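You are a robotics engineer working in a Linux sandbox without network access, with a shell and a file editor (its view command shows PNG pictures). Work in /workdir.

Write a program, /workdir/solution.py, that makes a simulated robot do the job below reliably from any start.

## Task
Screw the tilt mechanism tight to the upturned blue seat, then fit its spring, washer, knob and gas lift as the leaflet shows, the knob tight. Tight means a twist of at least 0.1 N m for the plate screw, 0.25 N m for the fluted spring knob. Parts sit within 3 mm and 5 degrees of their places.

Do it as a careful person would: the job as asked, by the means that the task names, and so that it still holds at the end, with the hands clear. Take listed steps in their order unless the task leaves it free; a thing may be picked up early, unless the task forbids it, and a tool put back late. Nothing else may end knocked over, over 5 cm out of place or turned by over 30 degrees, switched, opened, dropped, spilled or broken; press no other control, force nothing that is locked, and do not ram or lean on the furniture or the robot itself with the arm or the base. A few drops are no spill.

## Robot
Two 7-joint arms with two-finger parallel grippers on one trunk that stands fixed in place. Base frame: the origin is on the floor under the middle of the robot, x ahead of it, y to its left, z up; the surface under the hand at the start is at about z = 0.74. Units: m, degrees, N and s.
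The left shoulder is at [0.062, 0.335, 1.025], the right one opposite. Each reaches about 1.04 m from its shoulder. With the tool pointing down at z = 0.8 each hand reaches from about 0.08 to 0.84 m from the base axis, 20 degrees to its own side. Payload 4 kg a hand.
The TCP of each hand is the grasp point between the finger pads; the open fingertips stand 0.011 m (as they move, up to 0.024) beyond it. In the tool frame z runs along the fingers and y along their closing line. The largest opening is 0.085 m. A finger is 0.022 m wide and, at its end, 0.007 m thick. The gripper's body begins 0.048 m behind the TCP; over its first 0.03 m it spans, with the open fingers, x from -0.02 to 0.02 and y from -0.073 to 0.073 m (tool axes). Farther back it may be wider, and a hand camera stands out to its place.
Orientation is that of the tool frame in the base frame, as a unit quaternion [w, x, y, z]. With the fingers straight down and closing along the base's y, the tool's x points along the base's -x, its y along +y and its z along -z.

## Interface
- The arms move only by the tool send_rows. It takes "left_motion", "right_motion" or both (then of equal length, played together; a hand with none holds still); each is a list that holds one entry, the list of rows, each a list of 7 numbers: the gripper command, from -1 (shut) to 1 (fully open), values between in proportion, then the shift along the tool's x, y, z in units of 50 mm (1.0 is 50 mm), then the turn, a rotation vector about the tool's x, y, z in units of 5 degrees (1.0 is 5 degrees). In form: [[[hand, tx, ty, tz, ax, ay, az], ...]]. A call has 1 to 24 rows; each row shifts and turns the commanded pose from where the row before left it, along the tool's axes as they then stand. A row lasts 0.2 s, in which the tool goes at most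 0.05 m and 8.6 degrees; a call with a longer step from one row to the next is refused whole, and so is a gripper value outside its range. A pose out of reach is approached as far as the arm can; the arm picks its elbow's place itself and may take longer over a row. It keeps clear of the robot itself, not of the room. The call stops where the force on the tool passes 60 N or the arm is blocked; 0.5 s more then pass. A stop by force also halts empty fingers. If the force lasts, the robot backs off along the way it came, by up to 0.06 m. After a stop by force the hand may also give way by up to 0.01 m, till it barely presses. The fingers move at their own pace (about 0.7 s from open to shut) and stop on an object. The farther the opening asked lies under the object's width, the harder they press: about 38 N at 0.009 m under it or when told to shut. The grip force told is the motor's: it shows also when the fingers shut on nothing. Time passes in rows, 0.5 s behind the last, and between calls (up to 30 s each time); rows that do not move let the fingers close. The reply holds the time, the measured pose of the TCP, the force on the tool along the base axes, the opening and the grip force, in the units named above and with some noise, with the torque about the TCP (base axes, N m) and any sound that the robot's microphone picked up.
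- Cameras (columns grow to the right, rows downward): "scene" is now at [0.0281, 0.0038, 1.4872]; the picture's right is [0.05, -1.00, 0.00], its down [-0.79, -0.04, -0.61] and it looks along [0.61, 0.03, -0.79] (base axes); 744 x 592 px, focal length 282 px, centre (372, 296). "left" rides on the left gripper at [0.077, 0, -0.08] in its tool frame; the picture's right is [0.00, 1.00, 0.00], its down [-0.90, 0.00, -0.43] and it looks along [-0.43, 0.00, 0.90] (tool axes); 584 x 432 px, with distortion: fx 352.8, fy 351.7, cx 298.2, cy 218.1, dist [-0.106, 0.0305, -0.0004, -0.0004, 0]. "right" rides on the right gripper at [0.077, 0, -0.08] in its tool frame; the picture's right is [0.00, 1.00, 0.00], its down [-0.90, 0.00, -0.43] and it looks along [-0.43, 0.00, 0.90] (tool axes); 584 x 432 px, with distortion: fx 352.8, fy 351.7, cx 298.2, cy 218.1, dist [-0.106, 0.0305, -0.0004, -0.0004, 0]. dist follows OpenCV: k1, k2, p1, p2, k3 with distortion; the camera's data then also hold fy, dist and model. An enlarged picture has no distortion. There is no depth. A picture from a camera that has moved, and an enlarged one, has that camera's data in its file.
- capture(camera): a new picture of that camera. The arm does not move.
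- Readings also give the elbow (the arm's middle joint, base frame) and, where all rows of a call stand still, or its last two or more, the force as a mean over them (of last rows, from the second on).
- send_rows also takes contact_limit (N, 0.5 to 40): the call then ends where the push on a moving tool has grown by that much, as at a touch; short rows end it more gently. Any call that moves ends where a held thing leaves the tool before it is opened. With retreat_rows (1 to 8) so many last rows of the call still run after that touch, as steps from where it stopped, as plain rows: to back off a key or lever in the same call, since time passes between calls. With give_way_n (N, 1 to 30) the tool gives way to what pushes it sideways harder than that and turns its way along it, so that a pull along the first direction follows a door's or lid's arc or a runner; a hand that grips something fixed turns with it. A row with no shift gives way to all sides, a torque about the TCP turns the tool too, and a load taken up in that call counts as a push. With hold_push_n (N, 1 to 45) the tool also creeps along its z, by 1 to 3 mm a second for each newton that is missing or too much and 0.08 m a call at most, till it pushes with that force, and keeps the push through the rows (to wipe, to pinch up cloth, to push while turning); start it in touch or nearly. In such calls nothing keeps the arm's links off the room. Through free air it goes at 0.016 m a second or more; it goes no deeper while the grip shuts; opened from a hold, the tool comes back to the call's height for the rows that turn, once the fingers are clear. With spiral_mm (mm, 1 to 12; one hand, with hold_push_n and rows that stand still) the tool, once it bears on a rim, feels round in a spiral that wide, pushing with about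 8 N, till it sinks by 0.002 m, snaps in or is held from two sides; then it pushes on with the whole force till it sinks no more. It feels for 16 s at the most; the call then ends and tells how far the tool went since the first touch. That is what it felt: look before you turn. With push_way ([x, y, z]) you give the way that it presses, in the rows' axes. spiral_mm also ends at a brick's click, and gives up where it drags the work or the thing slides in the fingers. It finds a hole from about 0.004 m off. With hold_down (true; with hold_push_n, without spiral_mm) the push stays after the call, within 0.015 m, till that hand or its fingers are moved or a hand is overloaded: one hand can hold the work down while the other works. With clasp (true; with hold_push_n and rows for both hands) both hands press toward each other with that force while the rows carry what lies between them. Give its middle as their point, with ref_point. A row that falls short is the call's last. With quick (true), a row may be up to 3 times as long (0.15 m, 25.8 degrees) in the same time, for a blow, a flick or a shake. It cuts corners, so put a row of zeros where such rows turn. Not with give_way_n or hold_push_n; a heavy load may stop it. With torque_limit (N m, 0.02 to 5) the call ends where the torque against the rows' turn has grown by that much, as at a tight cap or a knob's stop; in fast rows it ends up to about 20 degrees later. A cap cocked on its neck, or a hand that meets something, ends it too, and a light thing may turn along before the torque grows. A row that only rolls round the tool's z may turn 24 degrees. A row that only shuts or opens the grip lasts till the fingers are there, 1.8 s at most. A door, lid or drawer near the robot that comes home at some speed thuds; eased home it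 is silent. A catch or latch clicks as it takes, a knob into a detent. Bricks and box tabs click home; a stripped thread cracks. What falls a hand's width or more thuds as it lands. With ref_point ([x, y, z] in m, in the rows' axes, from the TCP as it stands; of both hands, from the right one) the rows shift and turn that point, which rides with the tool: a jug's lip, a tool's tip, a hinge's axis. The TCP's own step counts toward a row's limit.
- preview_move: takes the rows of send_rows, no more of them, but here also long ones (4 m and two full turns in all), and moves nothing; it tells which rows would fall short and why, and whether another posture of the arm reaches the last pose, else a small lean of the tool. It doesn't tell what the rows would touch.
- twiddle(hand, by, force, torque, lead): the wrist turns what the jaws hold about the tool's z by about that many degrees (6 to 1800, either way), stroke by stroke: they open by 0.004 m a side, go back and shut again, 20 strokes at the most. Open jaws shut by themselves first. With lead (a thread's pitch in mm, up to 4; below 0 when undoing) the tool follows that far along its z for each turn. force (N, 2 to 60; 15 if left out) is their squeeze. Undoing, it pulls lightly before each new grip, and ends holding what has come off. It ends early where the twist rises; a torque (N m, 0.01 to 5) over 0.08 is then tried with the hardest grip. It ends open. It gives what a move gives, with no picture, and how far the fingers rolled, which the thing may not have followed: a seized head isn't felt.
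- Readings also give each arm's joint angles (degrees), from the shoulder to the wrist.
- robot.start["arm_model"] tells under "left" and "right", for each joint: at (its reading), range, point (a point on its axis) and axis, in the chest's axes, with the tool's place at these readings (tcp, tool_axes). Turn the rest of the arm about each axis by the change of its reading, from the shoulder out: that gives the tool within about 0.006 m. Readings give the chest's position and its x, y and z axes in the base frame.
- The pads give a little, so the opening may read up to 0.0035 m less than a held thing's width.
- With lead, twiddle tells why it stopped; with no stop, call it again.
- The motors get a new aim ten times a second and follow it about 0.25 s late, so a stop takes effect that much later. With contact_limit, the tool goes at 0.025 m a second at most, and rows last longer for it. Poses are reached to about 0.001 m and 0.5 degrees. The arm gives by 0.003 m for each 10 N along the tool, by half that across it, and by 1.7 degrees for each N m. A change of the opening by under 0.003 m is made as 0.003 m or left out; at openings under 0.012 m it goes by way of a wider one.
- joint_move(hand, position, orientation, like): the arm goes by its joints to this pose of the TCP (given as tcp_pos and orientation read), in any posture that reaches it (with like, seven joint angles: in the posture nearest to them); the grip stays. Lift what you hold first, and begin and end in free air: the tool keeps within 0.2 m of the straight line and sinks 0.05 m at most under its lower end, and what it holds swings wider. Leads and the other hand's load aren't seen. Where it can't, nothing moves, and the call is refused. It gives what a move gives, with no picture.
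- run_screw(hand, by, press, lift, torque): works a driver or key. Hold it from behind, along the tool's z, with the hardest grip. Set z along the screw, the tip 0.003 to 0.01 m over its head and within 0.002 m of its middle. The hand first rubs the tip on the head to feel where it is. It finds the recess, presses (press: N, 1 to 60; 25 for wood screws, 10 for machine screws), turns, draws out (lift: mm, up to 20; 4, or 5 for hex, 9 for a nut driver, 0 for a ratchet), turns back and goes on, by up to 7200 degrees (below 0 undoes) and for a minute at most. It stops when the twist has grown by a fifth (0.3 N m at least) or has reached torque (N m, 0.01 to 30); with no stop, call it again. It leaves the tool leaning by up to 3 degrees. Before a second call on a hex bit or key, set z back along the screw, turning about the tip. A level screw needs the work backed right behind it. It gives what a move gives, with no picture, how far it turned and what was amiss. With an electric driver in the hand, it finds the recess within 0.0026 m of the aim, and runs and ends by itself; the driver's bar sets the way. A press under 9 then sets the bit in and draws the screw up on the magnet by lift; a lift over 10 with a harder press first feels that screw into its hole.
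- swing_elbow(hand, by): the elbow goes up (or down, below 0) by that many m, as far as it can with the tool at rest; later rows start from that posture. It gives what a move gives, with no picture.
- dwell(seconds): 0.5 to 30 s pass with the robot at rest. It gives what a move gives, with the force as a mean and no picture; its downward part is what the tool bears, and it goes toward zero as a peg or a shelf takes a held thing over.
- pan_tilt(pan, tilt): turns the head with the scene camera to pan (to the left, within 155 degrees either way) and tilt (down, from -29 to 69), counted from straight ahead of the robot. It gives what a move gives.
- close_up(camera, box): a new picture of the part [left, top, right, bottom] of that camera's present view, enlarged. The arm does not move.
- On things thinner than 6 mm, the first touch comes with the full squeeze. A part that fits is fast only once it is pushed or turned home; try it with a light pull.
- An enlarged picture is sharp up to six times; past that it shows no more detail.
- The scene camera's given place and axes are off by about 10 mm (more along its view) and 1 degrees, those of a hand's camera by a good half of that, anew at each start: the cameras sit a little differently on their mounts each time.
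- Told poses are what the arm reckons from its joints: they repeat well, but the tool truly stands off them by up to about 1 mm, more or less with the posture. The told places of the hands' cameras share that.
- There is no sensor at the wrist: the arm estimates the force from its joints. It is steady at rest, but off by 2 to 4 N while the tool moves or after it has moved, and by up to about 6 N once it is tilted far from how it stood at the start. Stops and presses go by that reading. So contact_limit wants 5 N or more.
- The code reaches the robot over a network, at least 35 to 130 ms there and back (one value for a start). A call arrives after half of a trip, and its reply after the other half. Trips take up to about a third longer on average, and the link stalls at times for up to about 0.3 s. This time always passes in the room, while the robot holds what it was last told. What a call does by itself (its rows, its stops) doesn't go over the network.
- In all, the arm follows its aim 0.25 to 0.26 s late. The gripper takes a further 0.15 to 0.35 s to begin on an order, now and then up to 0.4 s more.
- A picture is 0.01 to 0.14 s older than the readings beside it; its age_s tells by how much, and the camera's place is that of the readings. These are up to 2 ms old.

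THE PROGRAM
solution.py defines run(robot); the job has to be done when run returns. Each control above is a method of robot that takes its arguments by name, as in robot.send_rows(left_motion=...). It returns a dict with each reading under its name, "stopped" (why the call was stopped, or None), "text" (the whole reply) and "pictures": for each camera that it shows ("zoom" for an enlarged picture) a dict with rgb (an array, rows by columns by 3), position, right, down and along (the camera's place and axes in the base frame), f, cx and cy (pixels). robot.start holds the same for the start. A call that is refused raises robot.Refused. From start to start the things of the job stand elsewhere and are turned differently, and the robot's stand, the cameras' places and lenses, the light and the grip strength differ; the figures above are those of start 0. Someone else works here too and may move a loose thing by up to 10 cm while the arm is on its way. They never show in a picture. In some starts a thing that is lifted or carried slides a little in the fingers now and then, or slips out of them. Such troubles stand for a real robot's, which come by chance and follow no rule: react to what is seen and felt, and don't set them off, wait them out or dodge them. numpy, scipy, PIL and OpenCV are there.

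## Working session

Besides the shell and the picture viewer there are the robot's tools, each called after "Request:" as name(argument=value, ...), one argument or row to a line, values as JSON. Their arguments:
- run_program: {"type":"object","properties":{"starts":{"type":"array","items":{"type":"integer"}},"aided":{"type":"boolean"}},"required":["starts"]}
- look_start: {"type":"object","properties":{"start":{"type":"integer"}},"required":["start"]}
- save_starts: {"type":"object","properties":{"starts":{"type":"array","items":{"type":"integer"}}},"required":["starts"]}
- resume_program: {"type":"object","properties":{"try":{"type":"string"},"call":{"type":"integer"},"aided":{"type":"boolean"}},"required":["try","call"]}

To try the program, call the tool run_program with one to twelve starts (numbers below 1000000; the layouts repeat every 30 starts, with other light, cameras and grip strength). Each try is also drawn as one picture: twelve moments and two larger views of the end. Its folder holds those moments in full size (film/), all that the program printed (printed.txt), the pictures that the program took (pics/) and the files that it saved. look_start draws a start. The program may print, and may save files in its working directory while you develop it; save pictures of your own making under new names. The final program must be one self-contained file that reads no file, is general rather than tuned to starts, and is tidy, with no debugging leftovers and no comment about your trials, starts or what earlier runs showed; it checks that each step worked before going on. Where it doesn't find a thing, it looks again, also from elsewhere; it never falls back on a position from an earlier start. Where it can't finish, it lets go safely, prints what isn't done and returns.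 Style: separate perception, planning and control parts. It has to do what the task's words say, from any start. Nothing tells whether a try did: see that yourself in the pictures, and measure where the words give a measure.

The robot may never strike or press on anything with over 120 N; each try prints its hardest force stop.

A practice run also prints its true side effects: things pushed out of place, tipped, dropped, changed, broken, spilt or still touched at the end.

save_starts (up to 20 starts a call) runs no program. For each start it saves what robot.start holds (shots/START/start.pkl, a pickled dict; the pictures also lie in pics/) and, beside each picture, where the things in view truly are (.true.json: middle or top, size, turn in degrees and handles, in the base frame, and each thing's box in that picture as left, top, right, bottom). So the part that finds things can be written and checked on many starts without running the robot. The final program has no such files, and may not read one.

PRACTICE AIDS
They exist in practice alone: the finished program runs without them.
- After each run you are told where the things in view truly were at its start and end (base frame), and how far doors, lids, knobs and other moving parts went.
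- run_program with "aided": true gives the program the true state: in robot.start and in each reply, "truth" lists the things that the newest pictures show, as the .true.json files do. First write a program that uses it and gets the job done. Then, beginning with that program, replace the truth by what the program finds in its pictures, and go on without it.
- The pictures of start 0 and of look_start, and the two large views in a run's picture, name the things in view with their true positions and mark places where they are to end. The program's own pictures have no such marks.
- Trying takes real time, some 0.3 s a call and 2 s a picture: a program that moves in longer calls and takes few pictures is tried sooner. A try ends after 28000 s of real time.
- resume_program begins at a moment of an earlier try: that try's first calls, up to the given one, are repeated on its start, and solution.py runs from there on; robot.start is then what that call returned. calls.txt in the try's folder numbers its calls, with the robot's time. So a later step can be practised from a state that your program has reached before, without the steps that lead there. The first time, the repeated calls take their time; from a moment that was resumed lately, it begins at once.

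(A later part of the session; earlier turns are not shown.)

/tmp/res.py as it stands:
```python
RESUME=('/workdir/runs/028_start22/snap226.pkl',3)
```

```bash
cd /workdir && ls && wc -l src/* dev/* && cat build.sh dev/res.sh dev/o.sh dev/hook.py
```

```text
__pycache__
build.sh
dev
old
pics
runs
shots
solution.py
src
start0
tab.py
     222 src/a1_geometry.py
      31 src/a2_shapes.py
     242 src/b1_view.py
      44 src/b2_calibrate.py
     195 src/b3_models.py
     207 src/b4_find.py
      93 src/c1_kin.py
     183 src/c2_world.py
     173 src/c3_grips.py
     172 src/d_control.py
     197 src/e_worker.py
     422 src/f_job.py
      41 dev/ba.py
      65 dev/base.py
       5 dev/cache_0.pkl
       2 dev/cache_13.pkl
       2 dev/cache_19.pkl
       5 dev/cache_20.pkl
       0 dev/cache_23.pkl
       1 dev/cache_25.pkl
       1 dev/cache_28.pkl
       0 dev/cache_3.pkl
       1 dev/cache_7.pkl
       1 dev/cache_9.pkl
       3 dev/cal.pkl
      45 dev/cal.py
       7 dev/cal2.py
       9 dev/cal3.py
      41 dev/cal4.py
      37 dev/cal5.py
      71 dev/ctl0.py
     123 dev/dry.py
      31 dev/dry_stubs.py
       4 dev/dryall.sh
      19 dev/e1.py
      11 dev/e10.py
      16 dev/e2.py
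      29 dev/e3.py
      21 dev/e4.py
      19 dev/e5.py
      22 dev/e6.py
      21 dev/e7.py
      10 dev/e8.py
      40 dev/e9.py
      35 dev/env.py
      18 dev/fits.py
      18 dev/g1.py
      37 dev/g2.py
      25 dev/g3.py
      20 dev/g4.py
      33 dev/g5.py
      97 dev/hook.py
      32 dev/k2.py
      12 dev/kin.py
       6 dev/lay_0.pkl
       2 dev/lay_1.pkl
       6 dev/lay_10.pkl
       4 dev/lay_11.pkl
       1 dev/lay_12.pkl
       3 dev/lay_13.pkl
       2 dev/lay_15.pkl
       2 dev/lay_16.pkl
       2 dev/lay_17.pkl
       2 dev/lay_18.pkl
       3 dev/lay_19.pkl
       1 dev/lay_2.pkl
       6 dev/lay_20.pkl
       4 dev/lay_21.pkl
       1 dev/lay_22.pkl
       2 dev/lay_23.pkl
       2 dev/lay_24.pkl
       3 dev/lay_25.pkl
       1 dev/lay_26.pkl
       1 dev/lay_27.pkl
       3 dev/lay_28.pkl
       2 dev/lay_29.pkl
       1 dev/lay_3.pkl
       4 dev/lay_4.pkl
       2 dev/lay_5.pkl
       2 dev/lay_6.pkl
       2 dev/lay_7.pkl
       1 dev/lay_8.pkl
       2 dev/lay_9.pkl
      21 dev/m1.py
       2 dev/o.sh
       6 dev/p0.py
      21 dev/p1.py
      24 dev/p2.py
      14 dev/p3.py
      16 dev/p4.py
      23 dev/p5.py
      18 dev/p6.py
       9 dev/p7.py
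       3 dev/q0.py
      14 dev/q1.py
      11 dev/q2.py
       4 dev/res.sh
       9 dev/s22.py
      13 dev/sheet.py
       9 dev/snap.py
       5 dev/sub.py
   66122 dev/views010.pkl
      23 dev/world.py
      28 dev/x1.py
   69679 total
#!/bin/bash
# usage: build.sh [extra files...]
cd /workdir; cat src/[a-z]*.py "$@" > solution.py; python3 -m py_compile solution.py && wc -l solution.py
#!/bin/bash
# usage: res.sh RUNDIRGLOB CALL STEP [STOP]
cd /workdir; f=$(ls -d /workdir/runs/$1*/snap$2.pkl)
echo "RESUME=('$f',$3);STOP[0]=${4:-None}" > /tmp/res.py; ./build.sh dev/hook.py /tmp/res.py
#!/bin/bash
cat /workdir/runs/$1*/out.txt | sed -E "s/stopped in row [0-9]* \((right|left) hand\): the force on the tool changed by as much as was asked[^\"]*/TOUCH/g; s/'size': \[[^]]*\], //g; s/'name': //g; s/'foot_top_z'/ft/g" | cut -c1-${2:-260}

# ---------------- dev hook ----------------
import pickle,time,traceback,sys,os,builtins
np.set_printoptions(precision=4,suppress=True,linewidth=200)
TRACE=open('trace.txt','w');OUT=open('out.txt','w');NV=[0];LINK=[None];JOB=[None];TR={}
def P(*a): builtins.print('%d'%getattr(LINK[0],'n',0),*a,file=OUT,flush=True)
def print(*a):
    P('##',*a,'t=%d'%LINK[0].readings['time_s'])
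    if str(a[0]).startswith('Done'): snap(a[0])
    else: builtins.print(*a)
def mm(v): return '['+' '.join('%.1f'%x for x in np.ravel(v)*1000)+']'
def extra(o):
    return [l[:160] for l in o['text'].split('\n') if l.strip() and not l.startswith(('time_s','left_','right_','chest','head pan','left joints','right joints'))]
_call=Link.call
def call(s,control,**k):
    LINK[0]=s;s.n=getattr(s,'n',0)+1
    try: o=_call(s,control,**k)
    except Failure as e: P('  refused',str(e)[:200]);raise
    if 'left_tcp_pos' in o:
        h=k.get('hand') or ('left' if 'left_motion' in k else 'right')
        builtins.print(s.n,'%.1f'%o['time_s'],control,h[0],len(k.get(h+'_motion',[[]])[0]),{a:b for a,b in k.items() if not a.endswith('motion') and a not in('like','orientation','position','hand','push_way')} or '',mm(o[h+'_tcp_pos']),'F',o[h+'_contact_force'],'T',o[h+'_wrist_torque'],'op',mm(o[h+'_opening']),str(o['stopped'] or '')[:40],file=TRACE,flush=True)
    if o.get('truth'):
        s.truth=o['truth']
    if control=='preview_move':
        if 'would fall short' in str(o): P('  preview',str(o['text'])[:150].replace('\n',' '))
    elif control not in('close_up','capture'):
        e=[x for x in extra(o) if 'heard' in x or 'stop' not in x.lower()[:12]]
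        if control=='joint_move': P('  joint_move',k['hand'])
        if (o['stopped'] and not 'contact_limit' in k) or any('heard' in x for x in e) or (o['stopped'] and 'left the' in o['stopped']): P('  ',control,str(o['stopped'])[:150],[x for x in e if 'heard' in x])
    return o
Link.call=call
NAMES={'seat':'blue task seat','tilt mechanism':'small tilt mechanism','parts board':'knob board','electric driver':'electric cross screwdriver','gas lift':'short gas lift','screw':'plate screw','spring':'tilt spring','washer':'spring washer','knob':'fluted spring knob'}
def true(name): return [t for t in getattr(LINK[0],'truth',None) or [] if t['name']==NAMES.get(name,name)]
def vs(kind,pose):
    c=pose(kind.middle+(0.04*X if kind is MECHANISM else 0));T=true(kind.name)
    if not T: return 'no truth'
    t=min(T,key=lambda t:norm(c-t['centre']));return 'err %s tilt %.0f/%s'%(mm(c-t['centre']),pose.tilt,t.get('tilt'))
def keep(view,tag,**k):
    NV[0]+=1;s=LINK[0];view.name=NV[0]
    pickle.dump(dict(png=cv2.imencode('.png',view.rgb.astype(np.uint8))[1],f=view.f,cx=view.centre[0]+.5,cy=view.centre[1]+.5,p=view.pose.p,R=view.pose.R,tag=tag,n=s.n,truth=getattr(s,'truth',None),
      readings={a:b for a,b in s.readings.items() if a not in('pictures','truth','text','arm_model')},**k),open(f'v{NV[0]:03d}.pkl','wb'))
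    return view
_look=Arm.look
def look(s,point=None,half=0.05):
    f=sys._getframe(1)
    while f.f_code.co_name in('_shoot','<listcomp>','survey','wrapped'): f=f.f_back
    return keep(_look(s,point,half),s.side[0]+' '+f.f_code.co_name,mount=(s.mount.p,s.mount.R),point=point)
Arm.look=look
def spy(owner,name,after=None,before=None):
    f=owner[name] if isinstance(owner,dict) else getattr(owner,name)
    def wrapped(*a,**k):
        if before: before(*a,**k)
        r=f(*a,**k)
        if after: after(r,*a,**k)
        return r
    if isinstance(owner,dict): owner[name]=wrapped
    else: setattr(owner,name,wrapped)
G=globals();FITS=[]
def vn(views): return 'v%d-%d'%(views[0].name,views[-1].name)
def fit(views,outline,pose,guess=None):
    for v in views: FITS.append((v.name,placed(outline(pose.inverse()(v.eye)),pose)[:,:3].astype(np.float32),guess and (guess.p,guess.R),(pose.p,pose.R)))
    pickle.dump(FITS,open('fits.pkl','wb'))
def pitch_of(t): return round(np.degrees(np.arcsin(-t.R[2,0])))
spy(G,'find_mount',lambda r,*a:P('mount',mm(r[0].p-MOUNT.p),'%.2f'%r[1]))
spy(G,'find_level',lambda r,V,k,g,h,y,o=None:(fit(V,o or k.outline,r[0],g),P('level',k.name,vn(V),mm(r[0].p),'%.1f'%r[0].yaw,'q %.2f'%r[1],vs(k,r[0]))))
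spy(G,'find_round',lambda r,V,k,m,*a:(fit(V,k.outline,r[0],Pose(m)),P('round',k.name,vn(V),mm(r[0](k.middle)),'from',mm(m-r[0](k.middle)),'q %.2f'%r[1],vs(k,r[0]))))
spy(G,'find_near',lambda r,V,o,p,*a:P(' near: no views') if not V else (fit(V,o,r[0],p),P(' near',sys._getframe(2).f_code.co_name,vn(V),mm(r[0].p-p.p),'q %.2f'%r[1])))
spy(G,'find_held',lambda r,v,k,p,pv:(fit([v],k.outline,r[0],p),P(' held',k.name,vn([v]),'foot',mm(r[0].p-p.p),'turn %.1f'%angle(r[0].axis,p.axis),'q %.2f'%r[1],vs(k,r[0]))))
spy(G,'plan_fitting',lambda r,*a:P('plan',r[0].side,r[0].thing.kind.name,mm(r[0].thing.middle),'final' if r[1] else 'rest','cost %.1f'%r[0].cost,pitch_of(r[0].take),pitch_of(r[0].leave),'w',mm(r[0].grip.width)))
spy(Worker,'take',lambda r,s,t,g,tool:P(' took',t.kind.name,'op',mm(s.arm.opening),'off',mm(s.arm.pose.p-tool.p),'F',s.arm.force))
spy(Worker,'lower',lambda r,s,z,*a:P('  lower to',mm(z),'foot',mm(s.foot),'F',s.arm.force))
spy(Worker,'insert',lambda r,s,m,d,e,h:P('  insert',r,'taps',TAPS.pop('n',0),TAPS.pop('z',''),'foot-mouth',mm(s.foot-m)),lambda s,m,*a:TAPS.update(n=0,z='',m=m,w=s))
TAPS={}
spy(Arm,'feel',lambda r,s,o,l=6,v=0:TAPS.update(n=TAPS['n']+1,z=TAPS['z']+' %.1f'%((TAPS['w'].foot-TAPS['m'])[2]*1000)) if 'n' in TAPS and v==0.004 else 0)
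spy(Job,'measure',lambda r,s,t,*o:P('measure',t.kind.name,'v%d'%NV[0],mm(t.pose.p),'%.2f'%t.pose.yaw,vs(t.kind,t.pose)))
spy(Job,'screw_height',lambda r,s,i:P('screw',i,r and mm(r)))
spy(Job,'__init__',lambda r,s,robot:(JOB.__setitem__(0,s),LINK.__setitem__(0,s.link)))
def snap(tag):
    j=JOB[0];K={k.name:k for k in G.values() if isinstance(k,Kind)};I=j.world.things.index
    pickle.dump(dict(n=j.link.n,things=[(t.kind.name,t.pose.p,t.pose.R,t.sure,t.fitted,t.moves) for t in j.world.things],fixtures=j.world.fixtures,screws={i:I(t) for i,t in j.screws.items()},
        arms={s:(w.arm.mount.p,w.arm.mount.R,w.parked,w.arm.asked) for s,w in j.workers.items()},left=LEFT[0]),open('snap%d.pkl'%j.link.n,'wb'))
LEFT=[None];RESUME=None
_steps=Job.steps
def steps(j):
    S=_steps(j)
    if RESUME:
        d=pickle.load(open(RESUME[0],'rb'));K={k.name:k for k in G.values() if isinstance(k,Kind)}
        for n,p,R,a,b,c in d['things']: t=j.world.add(K[n],Pose(p,R));t.sure,t.fitted,t.moves=a,b,c
        j.seat,j.mechanism,j.lift,j.board,j.driver=j.world.things[:5];j.world.fixtures=d['fixtures'];j.screws={i:j.world.things[k] for i,k in d['screws'].items()}
        for s,(p,R,pk,ask) in d['arms'].items(): w=j.workers[s];w.arm.mount=Pose(p,R);w.parked=pk;w.arm.asked=ask
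        S=S[RESUME[1]:];j.link.n=d['n']
    return S[:STOP[0]]
STOP=[None];Job.steps=steps
_run=run
def run(robot):
    try: _run(robot)
    except Exception: P(traceback.format_exc());raise
```

```bash
cd /workdir && cat src/a1_geometry.py src/a2_shapes.py src/b1_view.py
```

```text
"""Assembles the tilt mechanism, its screws, spring, washer, knob and gas lift on a seat."""
import collections
import copy
import functools
import itertools

import cv2
import numpy as np
from scipy import ndimage
from scipy.optimize import least_squares
from scipy.spatial.transform import Rotation

# ======================================================================================
# Geometry
# ======================================================================================

MM = 0.001
X, Y, UP = np.eye(3)


class Failure(Exception):
    """A step of the job did not work."""


def norm(v):
    return np.sqrt(np.einsum("...i,...i->...", v, v))


def unit(v):
    return np.asarray(v, float) / norm(v)[..., None]


def spin(vector):
    return cv2.Rodrigues(np.array(vector, float))[0]


def turn(axis, degrees):
    return spin(unit(axis) * np.radians(degrees))


def rotvec(matrix):
    if np.ndim(matrix) == 2 and 1e-7 < 3 - np.trace(matrix) < 3.9:
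        return cv2.Rodrigues(np.array(matrix, float))[0].ravel()
    return Rotation.from_matrix(matrix).as_rotvec()


def heading(degrees):
    return np.array([np.cos(np.radians(degrees)), np.sin(np.radians(degrees)), 0.0])


def bearing(v):
    return float(np.degrees(np.arctan2(v[1], v[0])))


def angle(a, b):
    return float(np.degrees(np.arccos(np.clip(unit(a) @ unit(b), -1, 1))))


def wrap(degrees, period=360.0):
    return (degrees + period / 2) % period - period / 2


def swing(a, b):
    """The smallest rotation that takes direction a to direction b."""
    axis = np.cross(unit(a), unit(b))
    if norm(axis) < 1e-9:
        return np.eye(3) if np.dot(a, b) > 0 else turn(across(a)[0], 180)
    return turn(axis, angle(a, b))


def across(axis):
    """Two unit vectors square to the axis and to each other."""
    axis = unit(axis)
    u = unit(np.cross(axis, X if abs(axis[0]) < 0.8 else Y))
    return u, np.cross(axis, u)


def level(point, z):
    return np.array([point[0], point[1], z])


def tool_axes(yaw, pitch):
    """Fingers down, then swung by pitch toward the heading yaw; the camera trails them."""
    return turn(UP, yaw) @ np.diag([-1.0, 1.0, -1.0]) @ turn(Y, -pitch)


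class Pose:
    """A rigid placement: position p and axes R (as columns)."""

    def __init__(self, p=(0, 0, 0), R=None):
        self.p = np.array(p, float)
        self.R = np.eye(3) if R is None else np.array(R, float)

    def __matmul__(self, other):
        return Pose(self.p + self.R @ other.p, self.R @ other.R)

    def __call__(self, points):
        return np.asarray(points, float) @ self.R.T + self.p

    def inverse(self):
        return Pose(-self.R.T @ self.p, self.R.T)

    def shifted(self, offset):
        return Pose(self.p + offset, self.R)

    def turned(self, rotation, about):
        return Pose(about + rotation @ (self.p - about), rotation @ self.R)

    def nudged(self, six):
        """This pose after a small shift and turn, both in its own axes."""
        return self @ Pose(six[:3], spin(six[3:6]))

    def gap(self, other):
        """Distance (m) and angle (degrees) to another pose."""
        return norm(other.p - self.p), np.degrees(norm(rotvec(self.R.T @ other.R)))

    def toward(self, other, share):
        return Pose(self.p + share * (other.p - self.p),
                    self.R @ spin(share * rotvec(self.R.T @ other.R)))

    @property
    def axis(self):
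        return self.R[:, 2]

    @property
    def yaw(self):
        return bearing(self.R[:, 0])

    @property
    def tilt(self):
        return angle(self.axis, UP)

    def levelled(self):
        return Pose(self.p, swing(self.axis, UP) @ self.R)


# A shape is an array with a row for each of its solids: middle, axes, half sizes and the
# radius of the upright edges. Solids are entered in mm.

def block(x0, x1, y0, y1, z0, z1, rounding=0.0):
    low, high = np.array([[x0, y0, z0], [x1, y1, z1]]) * MM
    return np.r_[(low + high) / 2, np.eye(3).ravel(), np.abs(high - low) / 2, rounding * MM][None]


def drum(radius, z0, z1, x=0.0, y=0.0):
    return block(x - radius, x + radius, y - radius, y + radius, z0, z1, radius)


def joined(*shapes):
    return np.vstack([np.zeros((0, 16)), *shapes])


def moved(shape, pose):
    axes = pose.R @ shape[:, 3:12].reshape(-1, 3, 3)
    return np.hstack([pose(shape[:, :3]), axes.reshape(-1, 9), shape[:, 12:]])


def grown(shape, margin):
    return shape + np.r_[np.zeros(12), np.full(4, margin)]


def distance(shape, points):
    """From each point to the nearest solid; below zero inside one."""
    flat = np.asarray(points, np.float32).reshape(-1, 3)
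    nearest = np.full(len(flat), np.inf, np.float32)
    shape = shape.astype(np.float32)
    axes, rounding = shape[:, 3:12].reshape(-1, 3, 3).transpose(2, 0, 1), shape[:, 15:]
    for first in range(0, len(flat) if len(shape) else 0, 2000):
        chunk = flat[first:first + 2000].T
        x, y, z = (np.abs(way @ chunk - (way * shape[:, :3]).sum(1)[:, None]) - half[:, None]
                   for way, half in zip(axes, shape[:, 12:15].T))
        x, y = x + rounding, y + rounding
        side = (np.sqrt(np.maximum(x, 0) ** 2 + np.maximum(y, 0) ** 2)
                + np.minimum(np.maximum(x, y), 0) - rounding)
        nearest[first:first + 2000] = (np.sqrt(np.maximum(side, 0) ** 2 + np.maximum(z, 0) ** 2)
                                       + np.minimum(np.maximum(side, z), 0)).min(0)
    return nearest.reshape(np.shape(points)[:-1])


def skin(shape, spacing):
    """Points on the faces and edges of the solids, at most spacing apart."""
    parts = []
    for row in shape:
        half, rounding = row[12:15], row[15]
        ticks = [np.linspace(-h, h, int(2 * h / spacing) + 2) for h in half]
        grid = np.array(list(itertools.product(*ticks)))
        grid = grid[(np.abs(grid) > half - 1e-9).any(1)]
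        core = np.clip(grid[:, :2], rounding - half[:2], half[:2] - rounding)
        beyond = grid[:, :2] - core
        grid[:, :2] = core + beyond * np.minimum(rounding / (norm(beyond) + 1e-12), 1)[:, None]
        parts.append(Pose(row[:3], row[3:12].reshape(3, 3))(grid))
    return np.vstack(parts)


def rims(solid):
    """Points round the top and the foot of a solid, enough to span it."""
    half, rounding = solid[12:15], solid[15]
    ways = np.array([heading(a) for a in np.arange(11.25, 360, 22.5)])
    rim = np.sign(ways) * (half - rounding) + rounding * ways
    return Pose(solid[:3], solid[3:12].reshape(3, 3))(np.vstack([rim + half[2] * UP, rim - half[2] * UP]))


def hidden(shape, points, eye):
    """Whether the shape stands between the eye and each point."""
    steps = np.r_[np.geomspace(0.004, 0.12, 10), np.linspace(0.14, 0.95, 24)][:, None, None]
    return distance(shape, points + steps * (eye - points)).min(0) < -0.15 * MM


def height_at(shape, points):
    """The top of the highest level solid over or under each point."""
    top = np.zeros(np.shape(points)[:-1])
    for row in shape:
        over = distance(row[None], points * [1, 1, 0] + row[2] * UP) <= 0
        top = np.maximum(top, over * (row[2] + row[14]))
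    return top


def grid(centre, half_x, half_y, pitch):
    """Places in a level rectangle, by rows and columns."""
    xs, ys = (np.arange(-round(h / pitch), round(h / pitch) + 1) * pitch for h in (half_x, half_y))
    return centre + xs[:, None, None] * X + ys[None, :, None] * Y



# ======================================================================================
# The hand and the things, as shapes
# ======================================================================================

TABLE = 0.74
WIDEST, PAD_LENGTH = 0.085, 0.0375
MOUNT = Pose([0.077, 0, -0.079], spin(rotvec([[0, -0.903, -0.43], [1, 0, 0], [0, -0.43, 0.903]])))


def pad_rear(opening):
    """Where the pads begin along the tool's z; they swing forward as the jaws shut."""
    return np.interp(opening, [0.0, 0.012, 0.027, 0.042, 0.057, 0.072, 0.085],
                     [-0.0130, -0.0131, -0.0138, -0.0152, -0.0176, -0.0215, -0.0265])


def finger_shapes(opening):
    """The pads, and the links behind them, in the tool frame."""
    gap, rear = opening / 2 / MM, pad_rear(opening) / MM
    wide = 45 + 28 * opening / WIDEST
    pads = [block(-11, 11, s * gap, s * (gap + 6.6), rear, rear + 37.5) for s in (1, -1)]
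    links = [solid for s in (1, -1) for solid in (
        block(-8, 8, s * (gap + 5), s * (gap + 11), rear, rear + 20),
        block(-14, 14, s * (gap + 1), s * (gap + 22), rear - 22, rear),
        block(-20, 20, s * gap * 0.6, s * wide, -85, -40))]
    return joined(*pads), joined(*links, block(-20, 20, -30, 30, -95, -48))


HAND_BODY = joined(drum(38, -175, -90), drum(48, -370, -175), block(-55, -30, -20, 20, -122, -80),
                   block(37, 98, -15, 15, -118, -80), block(37, 85, -46, 46, -175, -140))

# ======================================================================================
# Perception
# ======================================================================================

TONE = np.array([[1 / 3, 1 / 3, 1 / 3], [-1.0, 0.0, 1.0], [-0.5, 1.0, -0.5]], np.float32)


def camera_pose(picture):
    axes = np.column_stack([picture["right"], picture["down"], picture["along"]])
    return Pose(picture["position"], spin(rotvec(axes)))


def sample(image, uv):
    """Bilinear values of an image at pixel places of any shape."""
    flat = np.asarray(uv, np.float32).reshape(-1, 2)
    padded = np.concatenate([flat, np.zeros((-len(flat) % 1024, 2), np.float32)])
    values = cv2.remap(image, padded.reshape(-1, 1024, 2), None, cv2.INTER_LINEAR,
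                       borderMode=cv2.BORDER_REPLICATE)
    return values.reshape(len(padded), -1)[:len(flat)].reshape(uv.shape[:-1] + image.shape[2:])


def ramp(values, zero, one):
    return np.clip((values - zero) / (one - zero), 0, 1)


def disc(radius):
    return cv2.getStructuringElement(cv2.MORPH_ELLIPSE, (2 * round(radius) + 1,) * 2)


class View:
    """An undistorted picture with the pose of its camera."""

    def __init__(self, picture, pose):
        self.rgb = np.asarray(picture["rgb"], np.float32)
        self.pose = pose
        self.f = picture["f"]
        self.centre = np.array([picture["cx"], picture["cy"]]) - 0.5
        self.size = np.array(self.rgb.shape[1::-1])
        self.tone = np.log(self.rgb + 12.0) @ TONE.T
        self._slopes, self._features = {}, {}
        self.free = np.zeros(self.rgb.shape[:2], np.uint8)
        self.free[2:-2, 2:-2] = 1

    def without(self, shape):
        """The same view with whatever the shape covers left out."""
        view = copy.copy(self)
        view.free = self.free.copy()
        for solid in shape:
            corners = self.project(rims(solid)).clip(-20000, 20000)
            cv2.fillConvexPoly(view.free, cv2.convexHull(corners.astype(np.int32)), 0)
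        return view

    @property
    def eye(self):
        return self.pose.p

    def project(self, points):
        local = (np.asarray(points) - self.pose.p) @ self.pose.R
        return self.centre + self.f * local[..., :2] / np.maximum(local[..., 2:], 1e-3)

    def ray(self, uv):
        xy = (np.asarray(uv, float) - self.centre) / self.f
        return unit(np.concatenate([xy, np.ones_like(xy[..., :1])], -1) @ self.pose.R.T)

    def at_height(self, uv, z):
        ray = self.ray(uv)
        return self.eye + ray * (z - self.eye[2]) / ray[..., 2:]

    def inside(self, uv):
        return sample(self.free, uv) > 0

    def shows(self, points):
        return self.inside(self.project(points))

    def pixels(self, length, point):
        """How many pixels a length spans at the point."""
        return self.f * length / max((np.asarray(point) - self.eye) @ self.pose.axis, 0.02)

    def slopes(self, blur):
        """The change of log colour across a step of that blur: rows, columns, colour by way."""
        blur = max(0.7, round(blur * 2) / 2)
        if blur not in self._slopes:
            soft = cv2.GaussianBlur(self.tone, (0, 0), blur)
            self._slopes[blur] = [cv2.Sobel(soft, cv2.CV_32F, dx, 1 - dx) * (blur * 2.5 / 8)
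                                  for dx in (1, 0)]
        return self._slopes[blur]

    def contrast(self, uv, normal, signed, blur):
        """The step in log colour along the normals; signed ones count only dark to light."""
        gx, gy = self.slopes(blur)
        step = sample(gx, uv) * normal[..., :1] + sample(gy, uv) * normal[..., 1:]
        return np.where(signed, np.maximum(step[..., 0], 0), norm(step)) * self.inside(uv)

    def feature(self, name, point):
        """From 0 to 1 for each pixel, how much it looks as the name says."""
        if name not in self._features:
            self._features[name] = self._metal(point) if name == "metal" else self._colour(name)
        return self._features[name]

    def of_feature(self, name, point):
        """The same view with one feature for a picture."""
        view = copy.copy(self)
        view.tone, view._slopes = np.dstack([0.3 * self.feature(name, point)] * 3), {}
        return view

    def _colour(self, name):
        light, blue, green = cv2.split(cv2.GaussianBlur(self.tone, (0, 0), 1.0))
        shade = np.percentile(light, 90) - light
        neutral = ramp(np.abs(blue), 0.45, 0.25)
        return {"blue": ramp(blue, 0.45, 0.7), "brown": ramp(blue, -0.15, -0.75),
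                "red": ramp(green, -0.2, -0.4), "grey": neutral * ramp(shade, 0.3, 0.6),
                "black": neutral * ramp(shade, 0.7, 1.3),
                "white": 0.5 + 0.5 * np.tanh((blue - shade + 0.2) / 0.4)}[name]

    def _metal(self, point):
        """Patches that are crowded with crisp detail, as threads and coils are."""
        detail = cv2.GaussianBlur(self.tone, (0, 0), 1.0) - cv2.GaussianBlur(self.tone, (0, 0), 2.2)
        power = sum(cv2.Sobel(detail, cv2.CV_32F, dx, 1 - dx) ** 2 for dx in (0, 1))
        crisp = np.sqrt((power[..., 0] + 0.5 * power[..., 1]) * np.exp(self.tone[..., 0]))
        crisp = cv2.GaussianBlur(crisp, (0, 0), 0.8)
        gap, core = (disc(self.pixels(size * MM, point)) for size in (0.4, 1.5))
        masks = []
        for threshold in np.median(crisp) * np.array([2.1, 2.6, 3.2, 4.0]):
            mask = cv2.morphologyEx(np.uint8(crisp > threshold), cv2.MORPH_CLOSE, gap)
            mask = cv2.morphologyEx(np.uint8(ndimage.binary_fill_holes(mask)), cv2.MORPH_OPEN, core)
            masks.append(cv2.erode(mask, disc(3)))
        return np.mean(masks, 0, np.float32)


# An outline is an array with a row for each sample of a model's edges: its place, the edge's
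# direction, and the way toward the lighter side (zeros where either side may be lighter).

def edges(points, tangents, lighter=(0, 0, 0)):
    return np.hstack(np.broadcast_arrays(points, tangents, np.asarray(lighter, float)))


def line(a, b, count, lighter=(0, 0, 0)):
    a, b = np.array(a, float), np.array(b, float)
    return edges(a + ((np.arange(count) + 0.5) / count)[:, None] * (b - a), unit(b - a), lighter)


def ring(centre, radius, count, outward=0, start=0.0, span=360.0):
    """A circle about the z axis; outward is 1 where it is lighter outside, -1 inside."""
    a = np.radians(start + span * (np.arange(count) + 0.5) / count)
    radial = np.column_stack([np.cos(a), np.sin(a), 0 * a])
    return edges(np.asarray(centre) + radius * radial, np.cross(UP, radial), outward * radial)


def flanks(centre, radius, low, high, eye, count, top_radius=None):
    """The two contour lines of an upright cylinder or cone, as seen from the eye."""
    top_radius = radius if top_radius is None else top_radius
    offset = (eye - centre) * [1, 1, 0]
    at_eye = radius + (top_radius - radius) * (eye[2] - low) / (high - low)
    half = np.degrees(np.arccos(np.clip(at_eye / max(norm(offset), 1e-6), -1, 1)))
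    sides = [heading(bearing(offset) + s * half) for s in (1, -1)]
    return np.vstack([line(level(centre + radius * side, low),
                           level(centre + top_radius * side, high), count) for side in sides])


def solid_edges(solid, eye, spacing):
    """The rims and contour lines of one upright solid, hidden ones included."""
    middle, half, rounding = solid[:3], solid[12:15], solid[15]
    low, high = middle[2] - half[2], middle[2] + half[2]
    signs = np.array([[1, 1, 0], [-1, 1, 0], [-1, -1, 0], [1, -1, 0]])
    corners = middle + signs * (half - rounding)
    parts = [flanks(corner, rounding, low, high, eye, round(2 * half[2] / spacing))
             for corner in np.unique(corners.round(6), axis=0)]
    for z, k in itertools.product((low, high), range(4)):
        a, b = level(corners[k - 1], z), level(corners[k], z)
        out = rounding * heading(90 * k)
        parts.append(ring(b, rounding, round(rounding * np.pi / 2 / spacing), 0, 90 * k, 90))
        if norm(b - a) > spacing / 2:
            parts.append(line(a + out, b + out, round(norm(b - a) / spacing)))
    return np.vstack(parts)


def placed(outline, pose):
    return np.hstack([pose(outline[:, :3]), outline[:, 3:6] @ pose.R.T, outline[:, 6:] @ pose.R.T])


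def trace(view, outline):
    """An outline in the picture: places, normals toward the lighter side, and which are signed."""
    points = outline[..., :3]
    uv = view.project(points)
    tangent = view.project(points + 1e-4 * outline[..., 3:6]) - uv
    normal = tangent[..., ::-1] * [1, -1] / np.maximum(norm(tangent), 1e-9)[..., None]
    side = ((view.project(points + 1e-4 * outline[..., 6:]) - uv) * normal).sum(-1)
    return uv, normal * np.where(side < 0, -1, 1)[..., None], outline[..., 6:].any(-1)


def support(view, outline, blur, full=0.25):
    """From 0 to 1, how well the picture's edges bear out outlines (any leading shape)."""
    return np.tanh(view.contrast(*trace(view, outline), blur) / full).mean(-1)


def nearest_edges(view, outline, reach, full=0.25):
    """For each sample the clearest edge within reach (pixels): place, normal and weight."""
    uv, normal, signed = trace(view, outline)
    steps = np.linspace(-reach, reach, 2 * int(min(max(reach * 1.5, 4), 12)) + 1)
    places = uv[:, None] + steps[:, None] * normal[:, None]
    profile = view.contrast(places, normal[:, None], signed[:, None], reach / 5)
    peaks = (profile[:, 1:-1] >= profile[:, :-2]) & (profile[:, 1:-1] > profile[:, 2:])
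    merit = peaks * np.sqrt(profile[:, 1:-1]) * np.exp(-0.5 * (steps[1:-1] / reach) ** 2)
    best = merit.argmax(1) + 1
    a, b, c = (profile[np.arange(len(uv)), best + k] for k in (-1, 0, 1))
    fine = np.clip(0.5 * (a - c) / np.minimum(a - 2 * b + c, -1e-9), -0.5, 0.5)
    offset = steps[best] + fine * (steps[1] - steps[0])
    weight = np.tanh(b / full) * (merit.max(1) > 0)
    return uv + offset[:, None] * normal, normal, weight


def fit_outline(views, model, x, spread, reaches, full=0.25):
    """Moves the parameters x until model(x, view) lies on the pictures' edges.

    spread is how far each parameter may plausibly be off, reaches the search widths in metres.
    Returns the parameters and the share of the samples in view that ended on an edge.
    """
    guess, x, spread = np.array(x, float), np.array(x, float), np.array(spread, float)
    for reach in reaches:
        found = []
        for view in views:
            outline = model(x, view)
            width = max(view.pixels(reach, outline[:, :3].mean(0)), 2.0)
            found.append((view, width, *nearest_edges(view, outline, width, full)))

        def misses(x):
            return [((view.project(model(x, view)[:, :3]) - uv) * normal).sum(1) / (0.25 * width)
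                    for view, width, uv, normal, _ in found]

        weights = np.concatenate([item[4] for item in found])
        for _ in range(3):
            miss = np.concatenate(misses(x))
            slope = np.column_stack([(np.concatenate(misses(x + 1e-3 * step)) - miss) / 1e-3
                                     for step in np.diag(spread)])
            w = weights / (1 + miss ** 2)
            x = x - spread * np.linalg.solve(slope.T * w @ slope + np.eye(len(x)),
                                             slope.T @ (w * miss) + (x - guess) / spread)
    seen = np.concatenate([view.shows(model(x, view)[:, :3]) for view in views])
    hit = (np.abs(np.concatenate(misses(x))) < 1.5) & (weights > 0.2)
    return x, float((hit & seen).sum() / max(seen.sum(), 0.4 * len(seen)))
```

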